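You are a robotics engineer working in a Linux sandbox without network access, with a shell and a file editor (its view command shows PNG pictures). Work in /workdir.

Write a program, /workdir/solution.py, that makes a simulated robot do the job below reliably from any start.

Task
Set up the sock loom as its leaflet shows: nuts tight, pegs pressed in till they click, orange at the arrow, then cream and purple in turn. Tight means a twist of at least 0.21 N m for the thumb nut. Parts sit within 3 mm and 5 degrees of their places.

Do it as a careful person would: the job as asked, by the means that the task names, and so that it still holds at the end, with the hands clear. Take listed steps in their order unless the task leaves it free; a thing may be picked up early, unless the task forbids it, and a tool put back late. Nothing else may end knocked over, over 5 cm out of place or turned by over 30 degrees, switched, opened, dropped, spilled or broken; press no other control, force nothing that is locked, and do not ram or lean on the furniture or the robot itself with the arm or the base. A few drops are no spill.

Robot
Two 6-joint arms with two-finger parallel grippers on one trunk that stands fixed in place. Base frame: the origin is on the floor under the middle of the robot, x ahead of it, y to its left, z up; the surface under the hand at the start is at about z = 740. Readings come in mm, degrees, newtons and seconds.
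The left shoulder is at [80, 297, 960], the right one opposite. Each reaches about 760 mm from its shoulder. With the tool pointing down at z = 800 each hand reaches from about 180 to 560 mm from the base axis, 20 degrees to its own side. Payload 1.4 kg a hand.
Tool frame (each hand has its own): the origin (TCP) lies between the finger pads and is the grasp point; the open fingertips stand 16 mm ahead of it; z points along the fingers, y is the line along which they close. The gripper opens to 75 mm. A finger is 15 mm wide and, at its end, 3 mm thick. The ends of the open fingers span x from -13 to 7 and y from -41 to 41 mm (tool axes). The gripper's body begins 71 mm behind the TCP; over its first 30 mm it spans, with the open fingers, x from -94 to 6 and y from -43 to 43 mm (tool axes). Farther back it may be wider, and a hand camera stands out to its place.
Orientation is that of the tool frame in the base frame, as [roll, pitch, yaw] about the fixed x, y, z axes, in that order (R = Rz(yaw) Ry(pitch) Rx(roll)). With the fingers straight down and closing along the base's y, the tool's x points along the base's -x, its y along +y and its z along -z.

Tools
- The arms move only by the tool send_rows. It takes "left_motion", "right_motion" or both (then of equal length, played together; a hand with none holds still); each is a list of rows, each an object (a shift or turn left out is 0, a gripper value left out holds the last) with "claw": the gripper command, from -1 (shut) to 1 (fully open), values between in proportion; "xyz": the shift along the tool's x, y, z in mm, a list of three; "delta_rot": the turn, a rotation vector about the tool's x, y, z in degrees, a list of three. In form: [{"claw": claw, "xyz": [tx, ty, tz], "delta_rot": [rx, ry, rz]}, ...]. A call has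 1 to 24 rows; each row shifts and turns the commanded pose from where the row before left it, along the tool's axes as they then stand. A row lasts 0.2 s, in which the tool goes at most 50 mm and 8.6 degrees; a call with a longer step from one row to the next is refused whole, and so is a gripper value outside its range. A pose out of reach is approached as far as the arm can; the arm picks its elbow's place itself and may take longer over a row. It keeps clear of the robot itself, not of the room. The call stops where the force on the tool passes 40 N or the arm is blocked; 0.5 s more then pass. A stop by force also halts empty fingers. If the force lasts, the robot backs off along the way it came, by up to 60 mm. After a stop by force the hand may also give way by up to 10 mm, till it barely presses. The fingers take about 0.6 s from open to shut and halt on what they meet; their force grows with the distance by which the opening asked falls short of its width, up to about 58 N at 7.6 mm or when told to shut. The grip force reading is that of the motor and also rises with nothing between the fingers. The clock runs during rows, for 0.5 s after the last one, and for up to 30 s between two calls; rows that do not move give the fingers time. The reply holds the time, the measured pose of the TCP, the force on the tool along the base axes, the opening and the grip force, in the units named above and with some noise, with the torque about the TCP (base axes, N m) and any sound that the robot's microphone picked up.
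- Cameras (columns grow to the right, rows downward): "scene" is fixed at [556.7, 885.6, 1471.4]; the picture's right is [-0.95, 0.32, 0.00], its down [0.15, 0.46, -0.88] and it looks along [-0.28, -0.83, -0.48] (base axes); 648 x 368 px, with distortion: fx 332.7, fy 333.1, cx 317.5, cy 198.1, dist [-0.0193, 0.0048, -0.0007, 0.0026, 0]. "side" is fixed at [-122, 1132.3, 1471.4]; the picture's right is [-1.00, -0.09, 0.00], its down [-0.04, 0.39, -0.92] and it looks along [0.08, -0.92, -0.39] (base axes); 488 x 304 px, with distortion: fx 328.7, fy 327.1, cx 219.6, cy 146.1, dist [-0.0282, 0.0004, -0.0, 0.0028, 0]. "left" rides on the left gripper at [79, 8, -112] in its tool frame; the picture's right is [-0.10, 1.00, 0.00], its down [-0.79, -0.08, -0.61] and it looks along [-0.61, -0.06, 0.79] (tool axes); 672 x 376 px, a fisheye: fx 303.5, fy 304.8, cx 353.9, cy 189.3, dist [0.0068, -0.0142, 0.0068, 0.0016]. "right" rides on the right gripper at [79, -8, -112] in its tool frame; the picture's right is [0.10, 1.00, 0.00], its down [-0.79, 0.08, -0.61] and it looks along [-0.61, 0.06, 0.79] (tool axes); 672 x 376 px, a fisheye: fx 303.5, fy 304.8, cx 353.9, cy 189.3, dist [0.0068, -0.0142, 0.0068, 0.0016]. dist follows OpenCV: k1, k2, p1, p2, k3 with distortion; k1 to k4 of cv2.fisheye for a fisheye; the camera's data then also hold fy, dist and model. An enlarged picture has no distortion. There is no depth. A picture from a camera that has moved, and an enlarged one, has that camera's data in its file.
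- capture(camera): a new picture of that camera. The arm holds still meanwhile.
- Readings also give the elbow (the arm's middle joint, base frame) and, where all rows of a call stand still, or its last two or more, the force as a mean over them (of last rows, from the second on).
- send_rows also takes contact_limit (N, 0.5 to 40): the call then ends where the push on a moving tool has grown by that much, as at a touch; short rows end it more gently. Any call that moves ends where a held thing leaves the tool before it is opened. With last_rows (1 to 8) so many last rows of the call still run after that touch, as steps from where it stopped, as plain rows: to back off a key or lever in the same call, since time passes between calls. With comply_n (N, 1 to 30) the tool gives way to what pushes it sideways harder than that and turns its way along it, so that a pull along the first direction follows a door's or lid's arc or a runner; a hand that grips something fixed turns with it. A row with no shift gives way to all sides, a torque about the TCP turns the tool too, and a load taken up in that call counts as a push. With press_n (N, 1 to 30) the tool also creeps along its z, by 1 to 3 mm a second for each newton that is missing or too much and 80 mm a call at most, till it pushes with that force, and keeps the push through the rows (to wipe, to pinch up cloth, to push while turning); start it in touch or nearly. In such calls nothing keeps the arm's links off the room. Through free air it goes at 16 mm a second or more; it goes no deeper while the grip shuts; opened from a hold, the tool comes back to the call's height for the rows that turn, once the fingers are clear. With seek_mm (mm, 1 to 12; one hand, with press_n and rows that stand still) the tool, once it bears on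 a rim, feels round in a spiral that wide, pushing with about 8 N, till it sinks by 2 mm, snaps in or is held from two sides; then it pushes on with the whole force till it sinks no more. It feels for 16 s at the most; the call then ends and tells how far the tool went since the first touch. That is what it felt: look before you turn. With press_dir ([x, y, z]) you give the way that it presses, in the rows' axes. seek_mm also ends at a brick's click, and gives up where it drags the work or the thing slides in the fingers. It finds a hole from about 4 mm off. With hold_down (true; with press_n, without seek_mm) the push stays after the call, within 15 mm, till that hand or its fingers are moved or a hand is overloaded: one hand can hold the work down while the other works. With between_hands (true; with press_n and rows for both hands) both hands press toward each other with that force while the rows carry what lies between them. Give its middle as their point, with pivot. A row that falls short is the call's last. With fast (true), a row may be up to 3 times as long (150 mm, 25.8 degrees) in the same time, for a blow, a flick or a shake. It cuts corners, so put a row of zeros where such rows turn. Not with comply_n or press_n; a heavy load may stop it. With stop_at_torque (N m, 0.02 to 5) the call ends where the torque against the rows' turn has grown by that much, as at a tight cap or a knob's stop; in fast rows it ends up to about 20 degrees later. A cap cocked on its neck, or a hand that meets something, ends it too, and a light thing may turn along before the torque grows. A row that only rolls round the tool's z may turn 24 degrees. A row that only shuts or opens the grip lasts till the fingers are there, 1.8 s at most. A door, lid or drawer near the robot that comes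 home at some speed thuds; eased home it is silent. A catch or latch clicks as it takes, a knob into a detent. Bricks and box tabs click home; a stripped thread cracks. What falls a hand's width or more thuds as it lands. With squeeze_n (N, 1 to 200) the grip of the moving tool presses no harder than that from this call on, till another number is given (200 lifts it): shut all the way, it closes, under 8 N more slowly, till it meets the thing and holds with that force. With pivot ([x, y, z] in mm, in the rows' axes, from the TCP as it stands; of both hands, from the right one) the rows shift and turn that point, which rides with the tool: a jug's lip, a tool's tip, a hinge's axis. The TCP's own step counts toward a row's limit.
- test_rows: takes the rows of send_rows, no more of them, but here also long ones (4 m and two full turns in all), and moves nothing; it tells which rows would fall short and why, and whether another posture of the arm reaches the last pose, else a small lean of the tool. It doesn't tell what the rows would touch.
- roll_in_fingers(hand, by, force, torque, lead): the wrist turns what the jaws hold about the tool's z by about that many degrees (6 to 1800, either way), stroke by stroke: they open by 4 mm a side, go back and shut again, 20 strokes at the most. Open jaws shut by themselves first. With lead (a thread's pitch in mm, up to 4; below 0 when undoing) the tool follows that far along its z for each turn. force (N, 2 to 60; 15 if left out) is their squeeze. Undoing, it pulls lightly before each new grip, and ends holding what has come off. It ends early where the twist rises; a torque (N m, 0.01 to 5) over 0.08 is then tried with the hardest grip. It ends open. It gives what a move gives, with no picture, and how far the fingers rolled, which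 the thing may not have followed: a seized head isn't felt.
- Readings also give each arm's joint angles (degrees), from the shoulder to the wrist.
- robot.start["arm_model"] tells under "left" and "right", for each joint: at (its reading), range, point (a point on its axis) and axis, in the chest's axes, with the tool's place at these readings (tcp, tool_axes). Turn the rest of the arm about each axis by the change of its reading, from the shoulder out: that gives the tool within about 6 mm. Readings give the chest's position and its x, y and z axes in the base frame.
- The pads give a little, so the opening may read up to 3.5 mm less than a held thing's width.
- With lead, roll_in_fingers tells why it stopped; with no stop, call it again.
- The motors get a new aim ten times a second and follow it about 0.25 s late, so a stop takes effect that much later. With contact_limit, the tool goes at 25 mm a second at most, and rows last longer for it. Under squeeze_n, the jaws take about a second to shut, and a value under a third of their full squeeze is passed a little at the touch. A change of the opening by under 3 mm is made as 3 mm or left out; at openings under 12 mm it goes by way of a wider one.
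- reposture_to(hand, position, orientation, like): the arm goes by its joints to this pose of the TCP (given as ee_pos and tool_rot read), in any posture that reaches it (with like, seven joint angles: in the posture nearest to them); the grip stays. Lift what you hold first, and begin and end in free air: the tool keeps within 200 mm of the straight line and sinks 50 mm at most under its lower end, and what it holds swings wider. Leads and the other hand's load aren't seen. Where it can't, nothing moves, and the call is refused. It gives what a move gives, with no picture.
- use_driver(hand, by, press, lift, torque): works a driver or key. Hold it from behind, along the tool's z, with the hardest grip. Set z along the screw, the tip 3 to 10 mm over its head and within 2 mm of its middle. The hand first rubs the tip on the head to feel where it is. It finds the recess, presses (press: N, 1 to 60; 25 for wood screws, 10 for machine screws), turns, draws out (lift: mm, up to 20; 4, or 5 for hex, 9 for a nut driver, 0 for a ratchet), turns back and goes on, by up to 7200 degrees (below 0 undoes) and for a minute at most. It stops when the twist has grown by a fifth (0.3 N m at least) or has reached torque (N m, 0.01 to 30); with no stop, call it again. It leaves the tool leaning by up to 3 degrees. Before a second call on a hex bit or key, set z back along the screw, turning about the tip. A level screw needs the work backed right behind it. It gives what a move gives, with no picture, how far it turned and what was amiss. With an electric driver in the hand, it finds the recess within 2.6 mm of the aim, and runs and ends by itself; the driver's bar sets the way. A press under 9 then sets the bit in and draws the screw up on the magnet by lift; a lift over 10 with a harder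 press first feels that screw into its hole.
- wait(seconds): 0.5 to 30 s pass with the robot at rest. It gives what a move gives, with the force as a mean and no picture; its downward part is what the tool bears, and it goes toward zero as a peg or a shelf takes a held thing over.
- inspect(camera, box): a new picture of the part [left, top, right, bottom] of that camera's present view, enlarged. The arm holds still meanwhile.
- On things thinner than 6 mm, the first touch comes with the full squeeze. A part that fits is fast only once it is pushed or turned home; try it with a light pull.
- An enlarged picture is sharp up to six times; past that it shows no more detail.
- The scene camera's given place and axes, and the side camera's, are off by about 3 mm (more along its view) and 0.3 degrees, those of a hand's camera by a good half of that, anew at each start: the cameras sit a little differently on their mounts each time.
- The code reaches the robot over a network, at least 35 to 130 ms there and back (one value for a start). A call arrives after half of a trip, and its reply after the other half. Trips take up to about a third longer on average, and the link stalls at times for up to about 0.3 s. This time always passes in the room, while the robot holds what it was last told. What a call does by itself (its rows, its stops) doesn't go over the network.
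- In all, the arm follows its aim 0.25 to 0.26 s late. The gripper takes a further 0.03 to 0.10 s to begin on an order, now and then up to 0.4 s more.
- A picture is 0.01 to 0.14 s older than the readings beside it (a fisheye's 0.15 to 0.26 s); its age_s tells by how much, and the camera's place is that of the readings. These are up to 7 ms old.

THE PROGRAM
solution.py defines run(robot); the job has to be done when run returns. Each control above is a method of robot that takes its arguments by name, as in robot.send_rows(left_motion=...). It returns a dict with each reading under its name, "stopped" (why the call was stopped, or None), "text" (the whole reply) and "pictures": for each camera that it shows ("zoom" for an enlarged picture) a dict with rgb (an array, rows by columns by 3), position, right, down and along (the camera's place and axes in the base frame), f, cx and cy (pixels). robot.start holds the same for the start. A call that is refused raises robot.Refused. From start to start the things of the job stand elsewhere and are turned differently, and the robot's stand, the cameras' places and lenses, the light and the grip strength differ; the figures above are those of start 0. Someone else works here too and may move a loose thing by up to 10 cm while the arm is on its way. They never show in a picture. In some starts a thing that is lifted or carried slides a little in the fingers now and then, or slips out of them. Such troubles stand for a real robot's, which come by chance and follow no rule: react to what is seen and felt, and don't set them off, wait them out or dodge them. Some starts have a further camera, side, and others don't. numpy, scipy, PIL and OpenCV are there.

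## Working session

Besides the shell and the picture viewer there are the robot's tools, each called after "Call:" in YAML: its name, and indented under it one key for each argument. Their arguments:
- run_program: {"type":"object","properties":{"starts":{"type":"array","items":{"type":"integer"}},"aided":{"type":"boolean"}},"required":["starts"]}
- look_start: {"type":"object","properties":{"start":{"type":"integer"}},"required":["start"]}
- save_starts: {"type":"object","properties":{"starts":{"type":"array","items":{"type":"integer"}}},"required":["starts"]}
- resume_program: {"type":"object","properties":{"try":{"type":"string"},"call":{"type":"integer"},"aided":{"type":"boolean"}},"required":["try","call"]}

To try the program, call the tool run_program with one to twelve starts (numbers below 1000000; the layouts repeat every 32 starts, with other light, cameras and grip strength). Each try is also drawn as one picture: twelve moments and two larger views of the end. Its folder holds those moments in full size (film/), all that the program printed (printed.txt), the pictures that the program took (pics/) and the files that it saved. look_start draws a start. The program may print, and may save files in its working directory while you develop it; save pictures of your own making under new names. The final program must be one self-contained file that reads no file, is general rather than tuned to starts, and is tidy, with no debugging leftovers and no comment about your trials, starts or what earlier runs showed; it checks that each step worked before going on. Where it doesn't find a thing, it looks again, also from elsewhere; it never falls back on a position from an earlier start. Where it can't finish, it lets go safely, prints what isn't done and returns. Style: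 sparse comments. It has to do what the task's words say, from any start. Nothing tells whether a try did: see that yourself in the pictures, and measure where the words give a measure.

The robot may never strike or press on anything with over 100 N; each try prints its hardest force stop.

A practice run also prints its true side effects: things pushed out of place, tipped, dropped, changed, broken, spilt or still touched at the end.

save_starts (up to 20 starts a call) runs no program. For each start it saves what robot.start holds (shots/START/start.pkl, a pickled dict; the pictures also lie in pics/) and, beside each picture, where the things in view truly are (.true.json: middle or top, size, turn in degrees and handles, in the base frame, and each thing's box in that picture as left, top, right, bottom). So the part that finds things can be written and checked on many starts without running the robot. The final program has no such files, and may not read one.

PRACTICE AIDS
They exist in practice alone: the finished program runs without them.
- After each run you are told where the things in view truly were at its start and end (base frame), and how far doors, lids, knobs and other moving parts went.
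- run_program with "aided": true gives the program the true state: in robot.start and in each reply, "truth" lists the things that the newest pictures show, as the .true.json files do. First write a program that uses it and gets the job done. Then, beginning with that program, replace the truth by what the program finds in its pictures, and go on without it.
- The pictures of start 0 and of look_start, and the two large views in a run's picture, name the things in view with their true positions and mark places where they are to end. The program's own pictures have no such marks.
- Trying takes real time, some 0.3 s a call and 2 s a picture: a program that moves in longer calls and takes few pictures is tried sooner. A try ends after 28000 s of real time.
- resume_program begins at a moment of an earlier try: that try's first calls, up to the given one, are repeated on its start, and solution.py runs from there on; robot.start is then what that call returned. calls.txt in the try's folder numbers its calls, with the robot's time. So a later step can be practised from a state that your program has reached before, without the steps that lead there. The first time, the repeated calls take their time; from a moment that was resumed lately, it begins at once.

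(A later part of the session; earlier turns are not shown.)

```bash
cd /workdir && cat src/e_arm.py src/f_plan.py
```

```text
# ---------------------------------------------------------------- arms

BAND = np.array([0.45, 1.2, 1.05, 0.9, 1.0, 0.8])
LAG = np.array([0.42, 0.07, 0.05, 0.06, 0.17, 0.12])
STIFFNESS = np.array([80.0, 80, 80, 10, 10, 10])
JITTER = np.array([0.1, 0.13, 0.13, 0.13, 0.15, 0.15])
SLOP = np.array([0.07, 0.05, 0.05, 0.08, 0.12, 0.15])
SUBSETS = np.array([[k >> j & 1 for j in range(6)] for k in range(1, 64)], bool)
WIDE = (170, 20, 540, 300)
CLEAR_FIT = 0.7
PARK = np.array([-25.0, -8, 100, 72, 90, 0])


def to_rows(P, R):
    back = R[:-1].transpose(0, 2, 1)
    shifts, turns = apply(back, np.diff(P, axis=0)), np.degrees(logm(back @ R[1:]))
    return [{'xyz': s.tolist(), 'delta_rot': t.tolist()} for s, t in zip(shifts, turns)]


class Arm:
    """One arm: learns its own errors from pictures, and leads each joint's command by its friction band."""

    def __init__(self, robot, hand, things):
        self.robot, self.hand, self.things = robot, hand, things
        self.errors, self.cov = np.zeros(len(ERROR_SD)), np.diag(ERROR_SD ** 2)
        self.slop = np.zeros(6)
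        self.edge = np.array([-BAND, BAND]) * (1 + LAG)
        self.mount = camera_mount(hand)
        self.cmd, self.held, self.heard, self.tint = None, None, '', np.zeros(2)
        self.read(robot.start)

    def read(self, reply):
        h = self.hand
        q = ik(h, np.array(reply[h + '_ee_pos']), Rotation.from_euler('xyz', reply[h + '_tool_rot'], degrees=True).as_matrix())
        coarse = np.delete(np.array(reply[h + '_joint angles'], float), 2)
        self.motor = q if np.all(np.abs(q - coarse) < 0.5) else coarse
        self.q = self.motor if self.cmd is None else self.motor + LAG * np.clip(self.motor - self.cmd, -BAND, BAND)
        self.opening, self.twist = reply[h + '_width'], reply[h + '_torque'][2]
        self.heard += ' '.join(line for line in reply['text'].split('\n') if 'heard' in line)
        return reply

    def pose(self, q=None):
        return true_pose(self.hand, (self.q if q is None else q) + self.slop, self.errors)

    def joints(self, p, R):
        q = np.broadcast_to(self.q, np.shape(p)[:-1] + (6,))
        for _ in range(5):
            (true_p, true_R), (read_p, read_R) = self.pose(q), fk(self.hand, q)
            turn = read_R @ np.swapaxes(true_R, -1, -2)
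            q = ik(self.hand, read_p + apply(turn, p - true_p), turn @ R)
        return q

    def base(self):
        return foot(self.hand) + self.errors[ORIGIN] - LOOM_GUESS

    def margin(self, q):
        return np.minimum((q - Q_LO) * [1, 1, 0.5, 1, 1, 1], Q_HI - q).min(-1)

    def clearance(self, p, R, opening=None):
        P = place(p, R, hand_points(self.opening if opening is None else opening))
        x, y, _ = self.errors[ORIGIN] - LOOM_GUESS
        tall = np.vstack([BACKDROP, (x - 200, x + 180, y - 440, y + 440, 893)])
        return np.minimum(np.minimum(box_gap(P, GROUND), box_gap(P, tall) - 8), bead_gap(P, self.things)).min(-1)

    def load_clearance(self, p, R):
        if self.held is None:
            return np.full(np.shape(p)[:-1], np.inf)
        spheres = self.held.beads()
        P = place(p, R, spheres[:, :3])
        return (np.minimum(box_gap(P, np.vstack([GROUND, BACKDROP])), bead_gap(P, self.things)) - spheres[:, 3]).min(-1)

    # -- moving

    def sync(self):
        """Makes the commanded pose the measured one; where that is refused, the two are close already."""
        p, R = fk(self.hand, self.motor)
        self.cmd = self.motor.copy()
        angles = Rotation.from_matrix(R).as_euler('xyz', degrees=True)
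        with contextlib.suppress(self.robot.Refused):
            self.read(self.robot.reposture_to(hand=self.hand, position=p.tolist(), orientation=angles.tolist()))

    def play(self, commands, rest=3, claw=None, learn=False, slack=7, **options):
        commands = np.vstack([self.cmd, commands])
        fine, before = [self.cmd], self.q
        for a, b in zip(commands, commands[1:]):
            trial = to_rows(*fk(self.hand, np.linspace(a, b, 9)))
            pace = 8 * max(max(norm(row['xyz']) / 42, norm(row['delta_rot']) / 8.2) for row in trial)
            fine += list(np.linspace(a, b, int(max(pace, np.abs(b - a).max() / 12)) + 2)[1:])
        fine = np.array(fine + [commands[-1]] * rest)
        rows = to_rows(*fk(self.hand, fine))
        if claw is not None:
            rows[0]['claw'] = float(np.clip(claw / 37.5 - 1, -1, 1))
        for i in range(0, len(rows), 24):
            reply = self.robot.send_rows(**{self.hand + '_motion': rows[i:i + 24]}, **options)
            self.cmd = fine[min(i + 24, len(rows))]
            self.read(reply)
            if reply['stopped']:
                self.cmd = self.motor.copy()
                raise Trouble(reply['stopped'])
            if 'out of reach' in reply['text']:
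                self.sync()
                raise Trouble('the pose is out of reach')
        lead, moved = self.cmd - self.q, self.q - before
        if np.abs(lead).max() > slack:
            self.sync()
            raise Trouble('the arm fell short of its aim')
        for edge, way in zip(self.edge, (-1, 1)):
            free = (moved * way > 0.25) & (lead * way > 0.4 * BAND) & (lead * way < 2 * BAND)
            edge += 0.3 * learn * free * (lead - edge)

    def follow(self, path, strain=0.0, **options):
        lead, last, commands = np.clip(self.cmd - self.q, *1.3 * self.edge), self.q, []
        for q, extra in zip(path, np.broadcast_to(strain, np.shape(path))):
            moving = np.abs(q - last) > 0.15
            lead = np.where(moving, np.where(q > last, self.edge[1], self.edge[0]), lead)
            last = np.where(moving, q, last)
            commands.append(np.clip(last + lead + extra, Q_LO - [0, 0, 3, 0, 0, 0], Q_HI))
        self.play(commands, learn=not np.any(strain), **options)

    def line(self, p, R=None, step=15, **options):
        p0, R0 = self.pose()
        turn = np.zeros(3) if R is None else logm(R0.T @ R)
        count = int(max(norm(p - p0) / step, np.degrees(norm(turn)) / 6)) + 1
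        t = np.arange(1, count + 1)[:, None] / count
        self.follow(self.joints(p0 + (p - p0) * t, R0 @ expm(turn * t)), **options)

    def raised(self, q, height):
        p, R = self.pose(q)
        up = self.joints(p + height * UP, R)
        return up if self.margin(up) > 0 else q - np.array([0, 1, 0, -0.4, 0, 0]) * height / 7

    def travel(self, goal, **options):
        """Goes to these joint angles on the lowest way that keeps the hand and its load clear."""
        def room(path):
            p, R = self.pose(path)
            return np.minimum(self.clearance(p, R), self.load_clearance(p, R))

        best, t = None, np.linspace(0, 1, 16)[:, None]
        ends = np.minimum(room(np.array([self.q, goal])), 14)
        for first, second in ((0, 0), (25, 0), (0, 25), (25, 25), (60, 25), (25, 60), (60, 60), (110, 110), (170, 170)):
            way = [self.q, self.raised(self.q, first), self.raised(goal, second), goal]
            path = np.vstack([a + (b - a) * t for a, b in zip(way, way[1:])])
            wanted = np.minimum(14, (ends - 2 + 0.8 * norm(path[:, None] - [self.q, goal], axis=2)).min(1))
            spare = (room(path) - wanted).min()
            if best is None or spare > best[0]:
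                best = spare, [q for q, used in zip(way[1:], (first, second, True)) if used]
            if spare > 0:
                break
        self.follow(best[1], **options)

    def miss(self, p, R, point):
        now_p, now_R = self.pose()
        return np.r_[p + R @ point - now_p - now_R @ point, np.degrees(logm(R @ now_R.T))]

    def settle(self, p, R, point=np.zeros(3), tol=0.8, weights=(1, 1, 1, 0.4, 0.4, 0.4), tries=6):
        """Nudges as few joints as will do until the tool's point is within tol of its goal."""
        weights = np.array(weights, float)
        for _ in range(tries):
            miss = self.miss(p, R, point) * weights
            if norm(miss[:3]) < tol and norm(miss[3:]) < 1.5 * tol:
                break
            P, A = self.pose(self.q + 0.1 * np.eye(7, 6, -1))
            P = P + A @ point
            J = np.hstack([P[1:] - P[0], np.degrees(logm(A[1:] @ A[0].T))]).T * 10 * weights[:, None]
            B = J * SUBSETS[:, None]
            back = B.transpose(0, 2, 1)
            steps = apply(np.linalg.inv(back @ B + 0.01 * np.eye(6)), back @ miss)
            lead = self.cmd - self.q
            taut = lead * np.sign(steps) > 0.55 * BAND
            scatter = ((B * (JITTER * np.where(taut, 1.0, 1.5))[:, None]) ** 2).sum((1, 2))
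            cost = ((miss - steps @ J.T) ** 2).sum(1) + scatter
            k = cost.argmin()
            if cost[k] > miss @ miss:
                break
            edge = np.where(steps[k] > 0, self.edge[1], self.edge[0])
            edge = np.where(taut[k], np.where(np.abs(steps[k]) < 0.6, lead, (lead + edge) / 2), edge).clip(*1.3 * self.edge)
            count = int(np.abs(J @ steps[k])[:3].max() / 6) + 1
            t = np.arange(1, count + 1)[:, None] / count
            self.play(np.where(SUBSETS[k], self.q + edge + steps[k] * t, self.cmd), rest=2, learn=True)
        return self.miss(p, R, point)

    def strain(self, point, force, torque=np.zeros(3)):
        """How far the commands must lead the joints for the tool's point to bear this force and torque."""
        p, R, pivots, axes, _ = chain(self.hand, self.motor)
        moments = [a @ (np.cross(p + R @ point - at, force) / 1000 + torque) for at, a in zip(pivots, axes)]
        return np.degrees(np.array(moments) / STIFFNESS)

    def push(self, point, force):
        lead = self.strain(point, -force * UP)
        self.play([self.motor + lead + np.clip(lead / 0.5, -1, 1) * BAND], rest=2, slack=40)

    def rise(self, height, step=6):
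        self.line(self.pose()[0] + height * UP, step=step)

    def grip(self, opening, squeeze=200):
        self.play([self.cmd], rest=1, claw=opening, squeeze_n=squeeze)

    def tip(self):
        p, R = self.pose()
        return p + R @ self.held.foot()

    def upright(self, R):
        """The orientation nearest to R in which the held thing's axis is vertical."""
        axis = R @ self.held.R[:, 2]
        return expm(unit(np.cross(axis, UP) + 1e-9) * np.arccos(min(axis[2], 1.0))) @ R

    # -- looking

    def picture(self, box):
        reply = self.robot.inspect(camera=self.hand, box=[int(v) for v in box])
        return View(reply['pictures']['zoom'], self.mount, self.opening)

    def look(self):
        view = self.picture(WIDE)
        self.locate(view)
        self.tint = view.balance(self.tint)
        return view

    def zoom(self, points, pad=12):
        """An enlarged view of these points of the scene, placed as the last look placed the arm."""
        p, R = self.pose()
        lens = self.robot.start['pictures'][self.hand]
        X = ((points - p) @ R - self.mount[0]) @ self.mount[1]
        off = norm(X[:, :2], axis=1, keepdims=True) + 1e-9
        uv = X[:, :2] / off * np.arctan2(off, X[:, 2:]) * lens['f'] + [lens['cx'], lens['cy']]
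        half = np.maximum(np.ptp(uv, axis=0) / 2 + pad * lens['f'] / X[:, 2].min(), (50, 40))
        middle = (uv.min(0) + uv.max(0)) / 2
        box = np.clip(np.r_[middle - half, middle + half], 0, lens['rgb'].shape[1::-1] * 2)
        view = self.picture(box.astype(int))
        view.pos, view.axes = p + R @ self.mount[0], R @ self.mount[1]
        view.balance(self.tint)
        return view

    def measure(self, swings=(0,), depth_sd=0.2, view=None):
        """Finds how the held thing lies in the fingers, trying it swung by these angles about the closing line."""
        (p, R), held = self.pose(), self.held
        sides = np.radians((0, 7, -7) if len(swings) > 1 and held.kind == 'peg' else (0,))
        guesses = [held.moved(held.p, expm(np.cross(held.R[:, 2], [0, side, 0])) @ held.R).swung(swing).carried(p, R)
                   for swing in swings for side in sides]
        view = view or self.zoom(np.vstack([guess.beads()[:, :3] for guess in guesses]), 14)
        sight = unit(held.p - self.mount[0])
        shifts = R @ (2 * np.eye(3) + (depth_sd - 2) * np.outer(sight, sight))
        turns = R * ((4, 12, 4) if held.kind == 'peg' else (2, 4, 2))
        found = max((trace(view, guess, shifts, turns, (5, 3, 1.5, 0.8, 0.5, 0.4)) for guess in guesses), key=lambda t: t.score)
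        if found.score > CLEAR_FIT:
            self.held = found.within(p, R)
        return found.score

    def comes_free(self):
        """Lifts the load a little and tells whether the loom, which lies loose, stayed behind."""
        before = self.look()
        P = self.tip() * [1, 1, 0] + np.stack(grid(range(-60, 61), range(-60, 61), [RAIL_Z]), -1)
        spheres = self.held.carried(*self.pose()).beads()
        beside = (norm(before.project(P)[:, None] - before.project(spheres[:, :3]), axis=2).min(1) > 11 * before.scale(self.tip()))
        self.rise(8, step=2)
        after = self.picture(WIDE)
        p, R = self.pose()
        after.pos, after.axes = p + R @ self.mount[0], R @ self.mount[1]
        P = P[beside & before.sees(P) & after.sees(P) & (box_gap(P, np.array(RAILS, float)) < 4)]
        old, new = (cv2.GaussianBlur(np.hypot(*np.gradient(np.log(view.rgb + 14).mean(2))), (0, 0), 2) for view in (before, after))
        stayed, followed = (np.abs(sample(new, view.project(P)) - sample(old, before.project(P))).sum() for view in (after, before))
        return stayed <= 1.1 * followed

    def locate(self, view):
        """Places the view by the kit's holes and corrects the arm's errors with it (iterated Kalman update)."""
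        count = len(self.errors)
        prior = np.r_[self.errors, np.zeros(6)]
        cov = np.diag(np.r_[np.zeros(count), SLOP ** 2])
        cov[:count, :count] = self.cov + np.diag(BOARD_DRIFT ** 2)

        def linearise(x):
            X = x + 0.01 * np.eye(count + 7, count + 6, -1)
            p, R = true_pose(self.hand, self.q + X[:, count:], X[:, :count])
            pos, axes = p + R @ self.mount[0], R @ self.mount[1]
            view.pos, view.axes = pos[0], axes[0]
            return np.hstack([pos[1:] - pos[0], logm(axes[1:] @ axes[0].T)]).T / 0.01

        G, x = linearise(prior), prior
        spots, post = dark_spots(view), G @ cov @ G.T
        score, pairs = match_holes(view, 2 * post, spots)
        if len(spots) >= 5 and 2 * len(pairs) < len(spots):
            shoved = cov + np.diag(np.r_[40 * BOARD_DRIFT, np.zeros(6)] ** 2)
            other = match_holes(view, G @ shoved @ G.T, spots)
            if other[0] > score + 15 and len(other[1]) >= 5:
                cov, (score, pairs) = shoved, other
        seen, holes = np.array(pairs if score > 12 else [], int).reshape(-1, 2).T
        for reach in (0, 0, 0, 0, 4, 2.5, 1.2, 0.8):
            J, r = hole_misfit(view, spots[seen, :2], HOLES[holes])
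            Je, re = edge_misfit(view, post, reach) if reach else (J[:0], r[:0])
            C, d, step = G @ cov @ G.T, G @ (x - prior), np.zeros(6)
            for width in (2 * reach, reach, reach / 2, 0):
                weight = 1 / (1 + ((re - Je @ step) / max(width, 0.6)) ** 2) ** 2
                A, b = J.T @ J + Je.T * weight @ Je, J.T @ r + Je.T * weight @ re
                pull = np.linalg.solve(np.eye(6) + A @ C, b + A @ d)
                step = C @ pull - d
            x, gain = prior + cov @ G.T @ pull, np.linalg.solve(np.eye(6) + A @ C, A)
            post, shrink = C - C @ gain @ C, cov @ G.T @ gain @ G @ cov
            G = linearise(x)
        view.holes, view.edges, view.cov = len(holes), int(weight.sum()), post
        self.errors, self.slop, self.cov = x[:count], x[count:], (cov - (shrink + shrink.T) / 2)[:count, :count]

    def align_camera(self, views):
        """Finds where the camera sits on its mount from the outline of the open fingers, which all views share."""
        slopes = [np.hypot(*np.gradient(np.log(view.rgb + 14).mean(2))) * 2 for view in views]
        edges = np.median([slope / (slope + 0.2) for slope in slopes], 0).astype(np.float32)
        side = np.vstack([np.linspace(a, b, 8)[1:-1] for a, b in zip(FINGER_OUTLINE, FINGER_OUTLINE[1:])]) + [0, self.opening / 2, 0]
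        points, view, shift = np.vstack([side, side * [1, -1, 1]]), views[0], np.zeros(3)
        view.pos, view.axes = self.mount
        for step in (1.2, 0.4, 0.12):
            trials = shift + step * np.stack(grid(*[range(-4, 5)] * 3), -1)
            shift = trials[sample(edges, view.project(points - trials[:, None])).mean(1).argmax()]
        self.mount = self.mount[0] + shift, self.mount[1]
        self.errors[AT_TOOL] -= shift

    def viewpoint(self, target, distance, rng):
        yaw, lean, side = grid(np.arange(-135, 136, 15), np.arange(-24, 49, 8), (-30, -15, 0, 15, 30))
        R = tool(yaw, lean, side)
        sight = unit([-0.3, 0, 1])
        p = target - R @ (self.mount[0] + distance * sight)
        q = self.joints(p, R)
        slant = np.degrees(np.arccos(-(R @ sight)[:, 2]))
        cost = slant + 0.1 * np.abs(q - self.q).max(1) + 0.2 * np.abs(side) + rng.uniform(0, 5, len(q))
        order = [k for k in np.argsort(cost) if self.margin(q[k]) > 4][:150]
        clear = np.nonzero(self.clearance(p[order], R[order]) > 16)[0] if order else []
        return q[order[clear[0]]] if len(clear) else None

    def calibrate(self):
        s = SIDE[self.hand]
        views = []
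        for x, y in ((-70, 190), (-70, 110), (-130, 220), (-30, 260), (-130, 120)):
            self.line(np.array([x, s * y, 950.0]), tool(0, 10), step=40)
            views.append(self.look())
            if views[-1].holes >= 7:
                break
        else:
            raise Trouble('the loom is not to be seen')
        for (x, y, z), yaw, lean, side in (((-40, 130, 880), -40, 25, 0), ((-70, 260, 870), 10, 10, 15), ((-10, 240, 870), 60, 30, -10)):
            q = self.joints(np.array([x, s * y, z], float), tool(s * yaw, lean, s * side))
            self.travel(np.clip(q, Q_LO + [0, 0, 15, 3, 3, 3], Q_HI - 3))
            views.append(self.look())
        self.align_camera(views)


# ---------------------------------------------------------------- planning

LEANS = np.arange(-45.0, 66, 5)
PEG_LEANS = np.arange(-5.0, 51, 5)
PEG_PAD = np.array([0.0, 0, 9])
WALLS = np.array([edge for box in RACKS + RAILS[:1] + [MAT] for edge in list(rim(*box))[::3]
                  if min(floor_at(edge[:3] - 2 * edge[3:] + d * np.cross(UP, edge[3:])) for d in (-12, 12)) == box[4]
                  and floor_at(edge[:3] + 3 * edge[3:]) < box[4] - 10 and on_table(edge[:3], 20)])
Grasp = namedtuple('Grasp', 'p R opening twist by_head cost')


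def penalty(value, bad, good):
    return np.where(value < bad, np.inf, 10 * ramp(value, good, bad) ** 2)


def effort(arm, p, R, opening, lifts=(4, 12, 26)):
    """The cost of lowering the hand to each of these poses; endless where it is out of reach or blocked."""
    cost = np.full(len(p), np.inf)
    ok = np.nonzero(norm((p - apply(R, TCP) - arm.base())[:, :2], axis=1) < 620)[0]
    if len(ok):
        q = arm.joints(p[ok], R[ok])
        margin = np.minimum(arm.margin(q), arm.margin(arm.joints(p[ok] + 25 * UP, R[ok])) + 2)
        cost[ok] = np.maximum(penalty(margin, 2, 12), 1.3 * penalty(q[:, 2], 36, 82))
    gap, opening = np.full(len(p), np.inf), np.broadcast_to(opening, len(p))
    for lift in (None,) + lifts:
        ok = np.nonzero(np.isfinite(cost) & (gap > 0.3))[0]
        for k in np.split(ok, range(150, len(ok), 150)) if len(ok) else ():
            found = arm.clearance(p[k] + (lift or 0) * UP, R[k], opening[k])
            gap[k] = np.minimum(gap[k], 3.5 + 2 * found if lift is None else found)
    return cost + penalty(gap, 0.3, 4.5)


def pad_point(lean, height, shift=0.0):
    """The spot on the pads that lies this high above the fingertips' lowest corner."""
    x = np.interp(lean, (-45, 0, 45), (-6, -0.5, 1.9)) + shift
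    a = np.radians(lean)
    return np.stack([x, 0 * x, 16 - (height - np.where(lean > 0, 6 - x, x + 7) * np.abs(np.sin(a))) / np.cos(a)], -1)


def swing(held):
    """The lean of the tool at which the held peg hangs straight down."""
    return np.degrees(np.arctan2(-held.R[0, 2], -held.R[2, 2]))


def grasps(thing, direct):
    """Ways to take the thing: those from which it can be fitted, or all. A twisted one turns it as the fingers shut."""
    frame, centre, around = thing.R, thing.p, range(-180, 180, 15)
    if thing.standing():
        rows = [grid([0], around, [0], PEG_LEANS, [0], (23, 31), [8], [0])]
    elif thing.kind == 'peg':
        across = unit(np.cross(thing.R[:, 2], UP))
        frame = np.array([-thing.R[:, 2], across, np.cross(across, thing.R[:, 2])]).T
        rows = [grid([0], (0, 180), [0], LEANS, (-10, 0, 10), (20, 27), (5.8, 4.4), [0])]
        if not direct:
            rows += [grid((15, 23), (0, 180), (-35, -20, 0, 20, 35), LEANS[::2], [0], (19, 26, 38), (6, 4.4), [0]),
                     grid([19.8], (90, -90), [0], LEANS, [0], (59, 67), (6, 4.4), (-3, 0, 3))]
    elif thing.kind == 'bridge':
        centre = thing.at(0, 0, -6)
        rows = [grid((-6, 4, 14, 24), (0, 180), [0], LEANS, [0], (51, 60), (4.5, 3), [0])]
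        if not direct:
            rows += [grid((-10, 5, 20, 35, 50), (0, 180), (-35, -20, 0, 20, 35), LEANS[::2], [0], (51, 60, 75), (4.5, 3), [0])]
    else:
        centre = thing.at(0, 0, -5)
        rows = [grid([0], around, [0], LEANS[4:-2], [0], (36, 45), [6.5], [0])]
    along, yaw, twist, lean, side, opening, height, shift = np.hstack(rows)
    R = frame @ tool(yaw + twist, lean, side)
    pad = pad_point(lean, height - opening / 2 * np.abs(np.sin(np.radians(side))), shift)
    if thing.standing():
        pad[:] = PEG_PAD
    cost = ((lean - 10) / 25) ** 2 + 0.25 * np.abs(side) + 1.5 * (height.max() - height) + (twist / 12) ** 2 + 0.4 * np.abs(shift)
    p = centre + along[:, None] * frame[:, 0] - apply(R, pad)
    return Grasp(p, R, opening, twist, (along == 0) & (thing.kind == 'peg'), cost)


def some(grasp, which):
    return Grasp(*(values[which] for values in grasp))


def apart(grasp, p, R):
    """How unlike the pose each grasp is; 1 is about 10 mm or 10 degrees."""
    return norm(grasp.p - p, axis=-1) / 10 + norm(grasp.R - R, axis=(-2, -1)) * 4


def in_hand(thing, grasp):
    turn = rot('z', grasp.twist)
    middle = grasp.p + grasp.R @ PEG_PAD
    return thing.moved(middle + turn @ (thing.p - middle), turn @ thing.R).within(grasp.p, grasp.R)


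def lever(R, head):
    """How far a peg held by its head stands out sideways from the wrist."""
    return norm(apply(R, TCP + head + 74 * UP)[..., :2], axis=-1)


def insertions(arm, holes, head, leans):
    """Costs and yaws, by hole and lean, of pressing in a peg held by its head; a long lever strains the wrist."""
    k, lean, off = grid(range(len(holes)), leans, range(-60, 61, 12))
    hole = np.array(holes)[k.astype(int)]
    yaw = heading(hole - arm.base()) + off
    R = tool(yaw, lean)
    cost = effort(arm, hole - PEG_COLLAR * UP - apply(R, head), R, 25, (0, 14)) + (lever(R, head) / 55) ** 2 + (off / 40) ** 2
    cost, yaw = (v.reshape(len(holes), len(leans), -1) for v in (cost + penalty(lean, -12, 10), yaw))
    return cost.min(2), np.take_along_axis(yaw, cost.argmin(2)[..., None], 2)[..., 0]


def swipe_costs(costs):
    """Costs by lean where the lean comes from a swipe, and so is some degrees off."""
    padded = np.pad(costs, 1, constant_values=np.inf)
    return costs + 0.5 * np.minimum(np.maximum(padded[:-2], padded[2:]) - np.minimum(costs, 99), 12).clip(0)


def seatings(kind, stud):
    """Poses, with costs, in which a bridge or nut may be set onto a stud."""
    if kind == 'bridge':
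        return [(stud - 14 * UP + 0.38 * tilt * UP, rot('y', -tilt) @ rot('z', -90 * np.sign(stud[1])), 0.8 * tilt) for tilt in (0, 3, 6, 9)]
    return [(stud + 7 * UP, rot('z', yaw), 0.0) for yaw in range(0, 360, 30)]


def fitter(arm, colour, places):
    """Gives the function that tells the cost of getting a thing from each grasp into the best of these places."""
    def rigid(thing, grasp):
        costs = []
        for p, R, cost in (seating for stud in places for seating in seatings(thing.kind, stud)):
            turn = R @ thing.R.T
            costs.append(cost + effort(arm, p + (grasp.p - thing.p) @ turn.T, turn @ grasp.R, grasp.opening, (4, 14)))
        return np.min(costs, 0)

    def swung(thing, grasp):
        way = -thing.R[:, 2] @ grasp.R
        b = np.degrees(np.arctan2(way[:, 0], way[:, 2]))
        as_is = np.interp(b, PEG_LEANS, by_lean.clip(0, 999), 999, 999)
        swiped = (swipe_costs(by_lean) + 4 + (np.abs(b[:, None] - PEG_LEANS) / 50) ** 2).min(1)
        return np.minimum(np.where(as_is < 99, as_is, np.inf), swiped + penalty(np.minimum(b + 100, 112 - b), 0, 30))

    if colour not in PEG_COLOURS:
        return rigid
    by_lean = insertions(arm, places, PEG_PAD, PEG_LEANS)[0].min(0)
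    return swung


def strokes(arm, top):
    """The longest run of hand poses in which the arm can turn a nut clockwise, and the pads' spot on it."""
    best, yaws = (0, None, None), heading(top - arm.base()) + np.arange(110, -111, -10)
    for lean in range(0, 41, 5):
        R, pad = tool(yaws, lean), pad_point(lean, 6.5)
        fine = np.r_[False, effort(arm, top - 5 * UP - R @ pad, R, 42, (4,)) < 6, False]
        for start, end in np.nonzero(np.diff(fine))[0].reshape(-1, 2):
            merit = min(end - start - 1, 18) * (1 - lean / 70)
            if merit > best[0]:
                best = merit, R[start:end], pad
    return best


def plan_swipe(arm, goal):
    """A path on which a wall swings the lightly held peg towards the goal lean; returns it with the swing it gives."""
    b = swing(arm.held)
    s = np.sign(goal - b)
    k, lean = grid(range(len(WALLS)), np.arange(-60, 66, 5))
    first, last = s * (lean - b), np.maximum(s * (lean - goal), -22)
    k, lean, first, last = (v[(first < 56) & (first > last + 2) & (first > -10)] for v in (k.astype(int), lean, first, last))
    tip, out = WALLS[k, :3] - 8 * UP, WALLS[k, 3:]
    R = tool(heading(-s * out), lean)

    def hand(angle, pick=slice(None)):
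        a = np.radians(angle)[:, None]
        off = np.where(a > 0, 4 * np.cos(a), 4 / np.cos(a) - 7 * np.tan(a))
        return tip[pick] + (off - PEG_TIP * np.sin(a)) * out[pick] - PEG_TIP * np.cos(a) * UP - R[pick] @ arm.held.p

    room = np.min([bead_gap(tip + d * out + 0.6 * d * UP, arm.things) for d in (4, 16, 28)], 0)
    cost = penalty(room, 9, 16) + (first.clip(30) - 30) ** 2 / 120 + 0.25 * (last - s * (lean - goal)) + (last.clip(None, 0) / 14) ** 2
    cost += 3 * (tip[:, 2] < MAT_Z) + norm(tip - arm.pose()[0], axis=1) / 150
    for p in (hand(first) + 7 * out, hand(last), hand((first + last) / 2)):
        ok = np.isfinite(cost)
        cost[ok] += effort(arm, p[ok], R[ok], 26, (0,)) / 2
    if not np.isfinite(cost).any():
        raise Trouble('no wall is in reach to swing the peg against')
    k = cost.argmin()
    angles = np.linspace(first[k], last[k], int((first[k] - last[k]) / 5) + 2)
    return hand(angles, k), R[k], out[k], lean[k] - s * last[k] - b


def resting(held, by_head):
    """An orientation of the tool for laying the thing down, and the thing's pose in the hand once it lies."""
    if held.kind != 'peg':
        return held.R.T, held
    if abs(held.R[1, 2]) > 0.7:
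        return tool(0, 20), held
    b = swing(held)
    way = 1 if b < 5 else -1
    lean = b + 90 * way
    if by_head:
        lean = np.clip(15, *sorted((lean, b + 45 * way)))
    return tool(0, lean), held.swung(lean - 90 * way - b)


def rests(arm, held, by_head, opening):
    """Free spots on the mat where the arm can lay down what it holds: costs, hand poses and the thing as it lies."""
    R, held = resting(held, by_head)
    spots = np.vstack([np.stack(grid(range(-175, -79, 24), range(-216, 217, 27), [MAT_Z]), -1),
                       np.stack(grid((-150, -100, -50, 0), (-375, 375), [MAT_Z]), -1),
                       np.stack(grid([95], range(-216, 217, 54), [MAT_Z]), -1)])
    k, yaw = grid(range(len(spots)), range(0, 360, 20))
    R = rot('z', yaw) @ R
    p = spots[k.astype(int)] - apply(R, held.middle())
    spheres = held.beads()
    P = place(p, R, spheres[:, :3])
    lift = np.maximum(MAT_Z + 0.3 - (P[..., 2] - spheres[:, 3]).min(1), MAT_Z + 0.8 - place(p, R, hand_points(opening))[..., 2].min(1))
    p, P = p + lift[:, None] * UP, P + lift[:, None, None] * UP
    room = (np.minimum(box_gap(P, GROUND[2:]), bead_gap(P, arm.things)) - spheres[:, 3]).min(1)
    room = np.minimum(room, np.minimum(P[..., 0].min(1) - MAT[0], MAT[3] - np.abs(P[..., 1]).max(1)))
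    cost = penalty(room, 5, 20) / 2
    ok = np.isfinite(cost)
    cost[ok] += effort(arm, p[ok], R[ok], opening)
    return cost, p, R, held
```

```bash
cd /workdir && cat src/a_kin.py src/b_world.py dbg.py dbg2.py
```

```text
"""Sets up the sock loom: two bridges, two thumb nuts, then sixteen pegs, in the leaflet's order.

Lengths are mm and angles degrees. The scene frame has the base's axes and its origin under the loom's middle.
"""
import contextlib
import itertools
from collections import namedtuple

import cv2
import numpy as np
from numpy.linalg import norm
from scipy.spatial.transform import Rotation

UP = np.array([0.0, 0.0, 1.0])
DOWN = np.diag([-1.0, 1.0, -1.0])


class Trouble(Exception):
    """A step did not work; the caller looks again and retries."""


def unit(v):
    return np.asarray(v, float) / norm(v, axis=-1, keepdims=True)


def expm(v):
    return Rotation.from_rotvec(v).as_matrix()


def logm(R):
    return Rotation.from_matrix(R).as_rotvec()


def rot(axis, degrees):
    a = np.radians(np.asarray(degrees, float))
    i = 'xyz'.index(axis)
    j, k = (i + 1) % 3, (i + 2) % 3
    R = np.zeros(a.shape + (3, 3))
    R[..., i, i] = 1
    R[..., j, j] = R[..., k, k] = np.cos(a)
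    R[..., j, k], R[..., k, j] = -np.sin(a), np.sin(a)
    return R


def apply(R, v):
    return (R @ np.asarray(v, float)[..., None])[..., 0]


def place(p, R, points):
    return p[..., None, :] + points @ np.swapaxes(R, -1, -2)


def grid(*axes):
    return [g.ravel() for g in np.meshgrid(*[np.asarray(a, float) for a in axes], indexing='ij')]


def heading(v):
    return np.degrees(np.arctan2(v[..., 1], v[..., 0]))


def tool(yaw=0.0, lean=0.0, side=0.0):
    """Fingers down; a lean swings them towards yaw and lowers the camera, side tilts the closing line."""
    return rot('z', yaw) @ rot('x', side) @ rot('y', -np.asarray(lean, float)) @ DOWN


# ---------------------------------------------------------------- kinematics

SIDE = {'left': 1.0, 'right': -1.0}
Q_LO = np.array([-148.0, -88, 20, -88, 2, -118])
Q_HI = np.array([173.0, 118, 175, 88, 178, 118])
TCP = np.array([44.0, 0, 166.3])


def foot(hand):
    return np.array([60.0, 300 * SIDE[hand], 960])


def chain(hand, q):
    s = SIDE[hand]
    R0 = rot('z', -s * q[..., 0])
    R1 = R0 @ rot('y', q[..., 1])
    R2 = R1 @ rot('y', q[..., 2] - 90)
    R3 = R2 @ rot('y', q[..., 3] - 90)
    R4 = R3 @ rot('x', s * (q[..., 4] - 90))
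    R = R4 @ rot('z', s * q[..., 5]) @ DOWN
    shoulder = foot(hand) + R0 @ [20.0, 0, 0]
    elbow = shoulder + R1 @ [0, 0, 264.0]
    wrist = elbow + R2 @ [245.0, 0, 60]
    cuff = wrist + R3 @ [0, 0, -74.0]
    axes = [-s * R0[..., 2], R0[..., 1], R0[..., 1], R0[..., 1], s * R3[..., 0], s * R4[..., 2]]
    return cuff + R @ TCP, R, [foot(hand), shoulder, elbow, wrist, cuff, cuff], axes, (R1, R2, R3)


def fk(hand, q):
    return chain(hand, q)[:2]


def ik(hand, p, R):
    s = SIDE[hand]
    w = p - R @ TCP - foot(hand)
    yaw = heading(w)
    L = rot('z', -yaw) @ R @ DOWN
    pitch = np.arctan2(L[..., 0, 2], L[..., 2, 2])
    tilt = np.degrees(-np.arcsin(np.clip(L[..., 1, 2], -1, 1)))
    roll = np.degrees(np.arctan2(L[..., 1, 0], L[..., 1, 1]))
    x = np.hypot(w[..., 0], w[..., 1]) - 20 + 74 * np.sin(pitch)
    z = w[..., 2] + 74 * np.cos(pitch)
    upper, fore, d = 264.0, np.hypot(245, 60), np.hypot(x, z)
    bend = np.arccos(np.clip((d * d - upper ** 2 - fore ** 2) / (2 * upper * fore), -1, 1))
    q1 = np.degrees(np.arctan2(x, z) - np.arctan2(fore * np.sin(bend), upper + fore * np.cos(bend)))
    q2 = np.degrees(bend + np.arctan2(60, 245))
    return np.stack([-s * yaw, q1, q2, np.degrees(pitch) - q1 - q2 + 180, 90 + s * tilt, s * roll], -1)


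def gravity(hand, q):
    _, R, (_, shoulder, elbow, wrist, cuff, _), axes, _ = chain(hand, q)
    masses = [(1.2, (shoulder + elbow) / 2, 1), (1.0, (elbow + wrist) / 2, 2), (0.4, (wrist + cuff) / 2, 3),
              (0.9, cuff + R @ [10, 0, 50.0], 5)]
    torque = np.zeros(np.shape(q))
    for j, at in enumerate((shoulder, elbow, wrist, cuff, cuff), 1):
        arm = sum(0.0098 * mass * (centre - at) for mass, centre, last in masses if last >= j)
        torque[..., j] = arm[..., 0] * axes[j][..., 1] - arm[..., 1] * axes[j][..., 0]
    return torque


# The read pose is off the true one by joint errors (offset, sine, cosine, sag) and small link errors.
Q_MID = np.array([15.0, 35, 85, 50, 90, 0])
LOOM_GUESS = np.array([490.0, -140, 0])
ERROR_SD = np.r_[2.5, 1.5, 1.0, 0.01, 2.5, 2.5, 1.5, 0.4, 3.0, 2.5, 1.5, 0.5, 3.0, 2.0, 1.5, 1.2, 2.5, 1.0, 1.5, 2.0,
                 3.0, 0.3, 0.3, 2.0, 120, 120, 5, [0.7] * 3, [1.5] * 3, [0.3] * 3, [2.0] * 9]
ORIGIN, AT_TOOL = slice(24, 27), slice(30, 33)
BOARD_DRIFT = np.r_[np.zeros(24), 0.35, 0.35, 0, 0, 0, 0.03, np.zeros(15)]


def true_pose(hand, q, errors):
    a = np.radians(q - Q_MID)
    terms = np.stack([np.ones_like(a), np.sin(a), np.cos(a) - 1, gravity(hand, q)], -1)
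    shape = errors.shape[:-1]
    shift, lean, at_tool, twist, *at_links = np.moveaxis(errors[..., 24:].reshape(shape + (7, 3)), -2, 0)
    p, R, _, _, links = chain(hand, q + (terms * errors[..., :24].reshape(shape + (6, 4))).sum(-1))
    p = p + apply(R, at_tool) + sum(apply(L, d) for L, d in zip(links, at_links))
    lean = expm(np.radians(lean))
    return apply(lean, p - foot(hand)) + foot(hand) + shift - LOOM_GUESS, lean @ R @ expm(np.radians(twist))


# ---------------------------------------------------------------- the kit and the hand

TABLE_Z, MAT_Z, PLATE_Z, RACK_Z, RAIL_Z, STUD_Z = 740.0, 751.0, 759.0, 763.0, 771.0, 785.0


def mirrored(x0, x1, y0, y1, top):
    return [(x0, x1, y0, y1, top), (x0, x1, -y1, -y0, top)]


MAT = (-198.7, 138.9, -409, 409, MAT_Z)
RACKS = mirrored(-165.4, 113.4, 255, 340, RACK_Z)
RAILS = [(-50, -22, -140, 140, RAIL_Z), (22, 50, -140, 140, RAIL_Z)]
PLATES = mirrored(-50, 50, 140, 205, PLATE_Z) + mirrored(-22, 22, 107, 140, PLATE_Z)
BRACKETS = mirrored(-58, -30, 186, 213, PLATE_Z) + mirrored(30, 58, 186, 213, PLATE_Z)
GROUND = np.array([(-240, 500, -900, 450, TABLE_Z), MAT] + RACKS + RAILS + PLATES + BRACKETS, float)
BACKDROP = np.array([(168, 500, -450, 330, 815), (192, 500, -130, 330, 1080)], float)
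STUDS = np.array([(0, 173, STUD_Z), (0, -173, STUD_Z)])
RAIL_HOLES = np.array([(x, y, RAIL_Z) for x in (-33, 33) for y in range(90, -91, -30)])
RACK_HOLES = np.array([(x + 68 * k, s * y, RACK_Z) for s in (1, -1) for x, y in ((-145, 275), (-111, 320)) for k in range(4)])
HOLES = np.vstack([RAIL_HOLES, RACK_HOLES])


def lathe(*profile):
    t = np.radians(np.arange(0, 360, 15))
    return np.vstack([np.c_[r * np.cos(t), r * np.sin(t), np.full(len(t), z)] for z, r in profile])


def block(x0, x1, y0, y1, top, bottom):
    return np.stack(grid((x0, x1), (y0, y1), (bottom, top)), -1)


# Convex pieces. A peg's origin is its head's middle, with z towards the head; a bridge's is the top of its stud hole,
# with x towards its peg hole; a nut's is the middle of its top.
PEG_TIP, PEG_COLLAR, HEAD, HOLE_SPAN = -45.8, -35.8, 6.5, 54.0
SHAPES = {
    'peg': [lathe((PEG_TIP, 3), (-44.6, 4.05), (PEG_COLLAR, 4.05)), lathe((PEG_COLLAR, 7.5), (-33.3, 7.5), (-31.3, 5.85)),
            lathe((-31.3, 5.85), (-6.3, 5.5)), lathe((-6.3, 5.5), (-3.8, HEAD), (3.7, HEAD), (5.6, 4.2), (6.2, 0.3))],
    'bridge': [block(-26, 66, -21.5, 21.5, 0, -12)],
    'nut': [lathe((-10, 13.85), (0, 13.85))]}


def beads(start, end, radius, count):
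    return np.c_[np.linspace(start, end, count), np.full(count, radius)]


BEADS = {
    'peg': np.vstack([beads((0, 0, 0), (0, 0, -34), 7.2, 2), beads((0, 0, -7), (0, 0, -27), 5.8, 5), beads((0, 0, -42), 0, 4, 1)]),
    'bridge': np.vstack([beads((-20, y, -6), (60, y, -6), 6.5, 11) for y in (-15, 0, 15)]),
    'nut': np.c_[lathe((-7.5, 7))[::3], np.full(8, 7.5)]}


class Thing:
    def __init__(self, kind, colour, p, R, score=1.0, seen=1.0, refused=()):
        self.kind, self.colour, self.p, self.R = kind, colour, np.array(p, float), R
        self.score, self.seen, self.refused, self.fixed = score, seen, refused, False

    def moved(self, p, R):
        return Thing(self.kind, self.colour, p, R, self.score, self.seen, self.refused)

    def swung(self, degrees):
        return self.moved(self.p, rot('y', degrees) @ self.R)

    def carried(self, p, R):
        return self.moved(p + R @ self.p, R @ self.R)

    def within(self, p, R):
        return self.moved(R.T @ (self.p - p), R.T @ self.R)

    def standing(self):
        return self.kind == 'peg' and self.R[2, 2] > 0.8

    def at(self, *local):
        return self.p + self.R @ local

    def middle(self):
        return self.at(*{'peg': (0, 0, -19.8), 'bridge': (20, 0, -6), 'nut': (0, 0, -7)}[self.kind])

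    def foot(self):
        return self.at(0, 0, {'peg': PEG_TIP, 'bridge': -12, 'nut': -15}[self.kind])

    def beads(self):
        return np.c_[place(self.p, self.R, BEADS[self.kind][:, :3]), BEADS[self.kind][:, 3]]


def floor_at(P):
    x, y = P[..., :1], P[..., 1:2]
    over = (x >= GROUND[:, 0]) & (x <= GROUND[:, 1]) & (y >= GROUND[:, 2]) & (y <= GROUND[:, 3])
    return np.where(over, GROUND[:, 4], TABLE_Z).max(-1)


def on_table(P, inset):
    return (P[..., 0] > -240 + inset) & (P[..., 0] < 172 - inset) & (P[..., 1] > -520 + inset) & (P[..., 1] < 450 - inset)


def rim(x0, x1, y0, y1, top):
    """Points along the free edges of a box's top, each with its outward normal."""
    corners = np.array([(x0, y0, top), (x1, y0, top), (x1, y1, top), (x0, y1, top)])
    for a, b in zip(corners, np.roll(corners, -1, 0)):
        out = np.cross(unit(b - a), UP)
        yield from (np.r_[P, out] for P in np.linspace(a, b, int(norm(b - a) / 8) + 2)[1:-1] if floor_at(P + 3 * out) < top)


EDGES = np.array([edge for box in RACKS + RAILS + PLATES[:2] + [MAT] for edge in rim(*box)])


def box_gap(P, boxes):
    x, y, z = P[..., :1], P[..., 1:2], P[..., 2:]
    d = [np.maximum(boxes[:, 0] - x, x - boxes[:, 1]), np.maximum(boxes[:, 2] - y, y - boxes[:, 3]), z - boxes[:, 4]]
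    outside = np.sqrt(sum(np.maximum(v, 0) ** 2 for v in d))
    return (outside + np.minimum(np.maximum(np.maximum(d[0], d[1]), d[2]), 0)).min(-1)


def bead_gap(P, things):
    studs = [beads(s - 3 * UP, s - 19 * UP, 3.5, 5) for s in STUDS]
    spheres = np.vstack(studs + [t.beads() for t in things])
    gap = np.full(P.shape[:-1], 40.0)
    low = P[..., 2] < spheres[:, 2].max() + 47
    if low.any():
        Q = P[low]
        near = spheres[np.all((spheres[:, :2] > Q[:, :2].min(0) - 47) & (spheres[:, :2] < Q[:, :2].max(0) + 47), 1)]
        squares = (Q ** 2).sum(1)[:, None] - 2 * Q @ near[:, :3].T + (near[:, :3] ** 2).sum(1)
        gap[low] = (np.sqrt(np.abs(squares)) - near[:, 3]).min(1, initial=40.0)
    return gap


def finger(heights):
    """Corners of the finger's cross-sections, with y measured outwards from its pad."""
    z = np.asarray(heights, float)
    back = np.interp(z, (-60, -51, -46, -33, 0, 16), (-97, -97, -75, -50, -20, -7))
    thick = np.interp(z, (-50, -12, 0, 16), (22, 7, 4.7, 2.5))
    return np.vstack([np.c_[6 + (back - 6) * a, thick * b, z] for a in (0, 0.5, 1) for b in (0, 1)])


FINGER = finger((16, 11, 5, -2, -10, -21, -33, -46, -55))
HOUSING = np.vstack([block(-97, 6, -45, 45, -58, -100), block(-45, 6, -20, 20, -62, -100), block(73, 96, -20, 20, -103, -127)])


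FINGER_OUTLINE = np.array([(6.3, 7.2, -13.7), (6.3, 5, -1.7), (6.3, 2.3, 14.3), (6.3, 0, 14.3), (-6.9, 0, 14.3), (-19.6, 0, -1.7)])


def hand_points(opening):
    sides = np.repeat([1, -1, 0], [len(FINGER), len(FINGER), len(HOUSING)])
    return np.vstack([FINGER, FINGER * [1, -1, 1], HOUSING]) + np.multiply.outer(opening, np.outer(sides, [0, 0.5, 0]))


def camera_mount(hand):
    s = SIDE[hand]
    axes = np.array([[-0.0975 * s, 0.9952, 0], [-0.7867, -0.077 * s, -0.6126], [-0.6097, -0.0597 * s, 0.7903]])
    return np.array([79.05, 7.77 * s, -112.4]), expm(logm(axes.T))


# ---- debugging layer
import pickle, time, re, builtins, resource
LOG=open('log.txt','w')
def print(*a): builtins.print(*a,file=LOG,flush=True)
np.set_printoptions(precision=1, suppress=True, linewidth=170)
NVIEW=[0]; TAG=['']; LAST={}; VERBOSE=1
def _picture(self, box):
    r=self.robot.inspect(camera=self.hand, box=[int(v) for v in box]); pic=r['pictures']['zoom']
    view=View(pic,self.mount,self.opening); LAST['pic']=(pic,r.get('truth')); view.n=NVIEW[0]; NVIEW[0]+=1
    return view
Arm.picture=_picture
def _logged(f):
    def g(self,*a,**k):
        p,R=self.pose(); view=f(self,*a,**k); p1,R1=self.pose(); pic,truth=LAST['pic']
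        d=dict(n=view.n,tag=TAG[0],hand=self.hand,f=pic['f'],cx=pic['cx'],cy=pic['cy'],pos=view.pos,axes=view.axes,tool=(p1,R1),before=(p,R),opening=self.opening,holes=getattr(view,'holes',-1),tint=self.tint,mount=self.mount,edges=getattr(view,'edges',-1),
               q=self.q,motor=self.motor,cmd=self.cmd,errors=self.errors,truth=truth,t=LAST.get('t'),things=[(t.kind,t.colour,t.p,t.R,t.score) for t in self.things],
               held=None if self.held is None else (self.held.kind,self.held.colour,self.held.p,self.held.R,self.held.score))
        with open('views.pkl','ab') as fh: pickle.dump(d,fh)
        if VERBOSE>1 and d['holes']>=0: print('  view',view.n,TAG[0],self.hand,'holes',view.holes,'edges',getattr(view,'edges',0),'jump',p1-p,'%.2f'%np.degrees(norm(logm(R1@R.T))))
        return view
    return g
Arm.look=_logged(Arm.look); Arm.zoom=_logged(Arm.zoom)
def note(view,things):
    with open('extra.pkl','ab') as fh: pickle.dump((view.n,[(t.kind,t.colour,t.p,t.R,t.score) for t in things]),fh)
_read=Arm.read
def read(self,reply):
    LAST['t']=reply['time_s']; self.reply=reply
    odd=[l for l in reply['text'].split('\n') if l and not re.match(r'(left|right)_(ee_pos|tool_rot|ft_force|torque|width|grasp_force|joint angles|elbow): [^a-z]*$|chest|time_s|stops so far|(left|right)_mean force|(left|right) joints allow',l)]
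    if odd and reply['time_s']>0 and VERBOSE: print('      ! t%.0f'%reply['time_s'],*odd)
    return _read(self,reply)
Arm.read=read
def info(a,tag,*more):
    r=a.reply;h=a.hand;p,R=a.pose()
    print(tag,'t%.1f'%r['time_s'],p,'F',np.array(r[h+'_ft_force']),'e',a.cmd-a.motor,'w',a.opening,r[h+'_grasp_force'],*more)
# ---- job tracing
import traceback
def T(): return 't%.0f'%LAST.get('t',0)
def deg(R):
    y=heading(R[:,1])-90; Q=rot('z',-y)@R
    return 'yaw %.0f lean %.0f side %.0f'%((y+180)%360-180,np.degrees(np.arctan2(Q[0,2],-Q[2,2])),np.degrees(np.arcsin(R[2,1])))
def desc(t): return '%s%s %s h%.0f e%.0f s%.2f'%(t.colour,' STAND' if t.standing() else '',t.middle(),heading(-t.R[:,2] if t.kind=='peg' else t.R[:,0]),np.degrees(np.arcsin(t.R[2,2 if t.kind=='peg' else 0])),t.score)
def wrap(cls,name,before=None,after=None):
    f=getattr(cls,name)
    def g(self,*a,**k):
        old=TAG[0]
        if cls is Job and name!='observe': TAG[0]=name
        if before: before(self,*a,**k)
        try: r=f(self,*a,**k)
        finally: TAG[0]=old
        if after: after(self,r,*a,**k)
        return r
    setattr(cls,name,g)
def held(a):
    h=a.held; return 'p %s b %.1f side %.1f'%(h.p,swing(h),np.degrees(np.arcsin(-h.R[1,2]))) if h.kind=='peg' else 'p %s'%h.p
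wrap(Job,'take',lambda s,arm,t,g,f:print(T(),'PICK' if f else 'CARRY',arm.hand,desc(t),deg(g.R),'open %d tw %d cost %.1f'%(g.opening,g.twist,g.cost),'head' if g.by_head else '','v%d'%NVIEW[0]),
     lambda s,r,arm,t,g,f:print('   got w %.1f'%arm.opening,held(arm),'' if apart(s.grasp,g.p,g.R)<1 else 'replanned '+deg(s.grasp.R)))
wrap(Job,'swipe',lambda s,goal:print('   swipe to',goal,'from %.0f'%swing(s.arm.held)))
_ps=plan_swipe
def plan_swipe(arm,goal):
    r=_ps(arm,goal); print('      wall',r[0][-1],deg(r[1]),'gain %.0f n %d'%(r[3],len(r[0]))); return r
wrap(Arm,'measure',None,lambda a,r,*x,**k:print('      measure %.2f'%r,held(a),'v%d'%(NVIEW[0]-1)))
def post_enter(s,r,hole,yaw,o): print('   enter',hole[:2],'yaw %.0f q2 %.0f'%(yaw,s.arm.q[2]),o,'seen',rot('z',-yaw)@(s.arm.tip()-hole),'IN' if r is None else 'miss')
wrap(Job,'enter',None,post_enter)
wrap(Arm,'comes_free',None,lambda a,r:print('   comes_free',r,'v%d'%(NVIEW[0]-1)))
wrap(Job,'review',None,lambda s,r:print(T(),'review v%d'%NVIEW[0]))
def pre_push(a,point,force): LAST['F']=max(LAST.get('F',0),force)
wrap(Arm,'push',pre_push)
wrap(Job,'press',lambda s,h:LAST.update(F=0),lambda s,r,h:print('   press F %.0f'%LAST['F'],'depth %.1f'%(s.arm.tip()[2]-RAIL_Z),'SNAP' if 'snap' in s.arm.heard else 'LOOSE' if r else 'STUCK',s.arm.held.refused))
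wrap(Job,'lay',None,lambda s,r:print('   laid',deg(s.arm.pose()[1]),s.arm.pose()[0]))
wrap(Job,'fit_on_stud',None,lambda s,r:print('   on stud',deg(s.arm.pose()[1]),T()))
wrap(Job,'tighten',lambda s,stud:(LAST.update(tw=[]),print(T(),'tighten',stud)),lambda s,r,stud:print('   tight',s.arm.hand,deg(s.arm.pose()[1]),len(LAST['tw']),np.array(LAST['tw'][-14:]).round(2).tolist()))
wrap(Arm,'follow',None,lambda a,r,*x,**k:LAST['tw'].append(a.twist) if k.get('slack')==10 else None)
wrap(Job,'survey',None,lambda s,r,*a:print(T(),'survey',{c:len(s.loose(c)) for c in list(PLACES)+[None]},'v%d'%NVIEW[0]))
wrap(Job,'recover',lambda s:print('   recover',T(),s.arm.pose()[0],'w',s.arm.opening,'v%d'%NVIEW[0]))
wrap(Job,'fit_peg')
def logged_things(s,r):
    with open('after.pkl','ab') as fh: pickle.dump((r.n,[(t.kind,t.colour,t.p,t.R,t.score) for t in s.things]),fh)
wrap(Job,'observe',None,logged_things)
def summary(s,r): print('END',T(),'open',{c:len(s.open_places(c)) for c in PLACES},'tight',len(s.tight),'fails',len(s.failed),'cpu %.0f'%time.process_time(),'MB',resource.getrusage(0).ru_maxrss//1024)
wrap(Job,'finish',None,summary)
```

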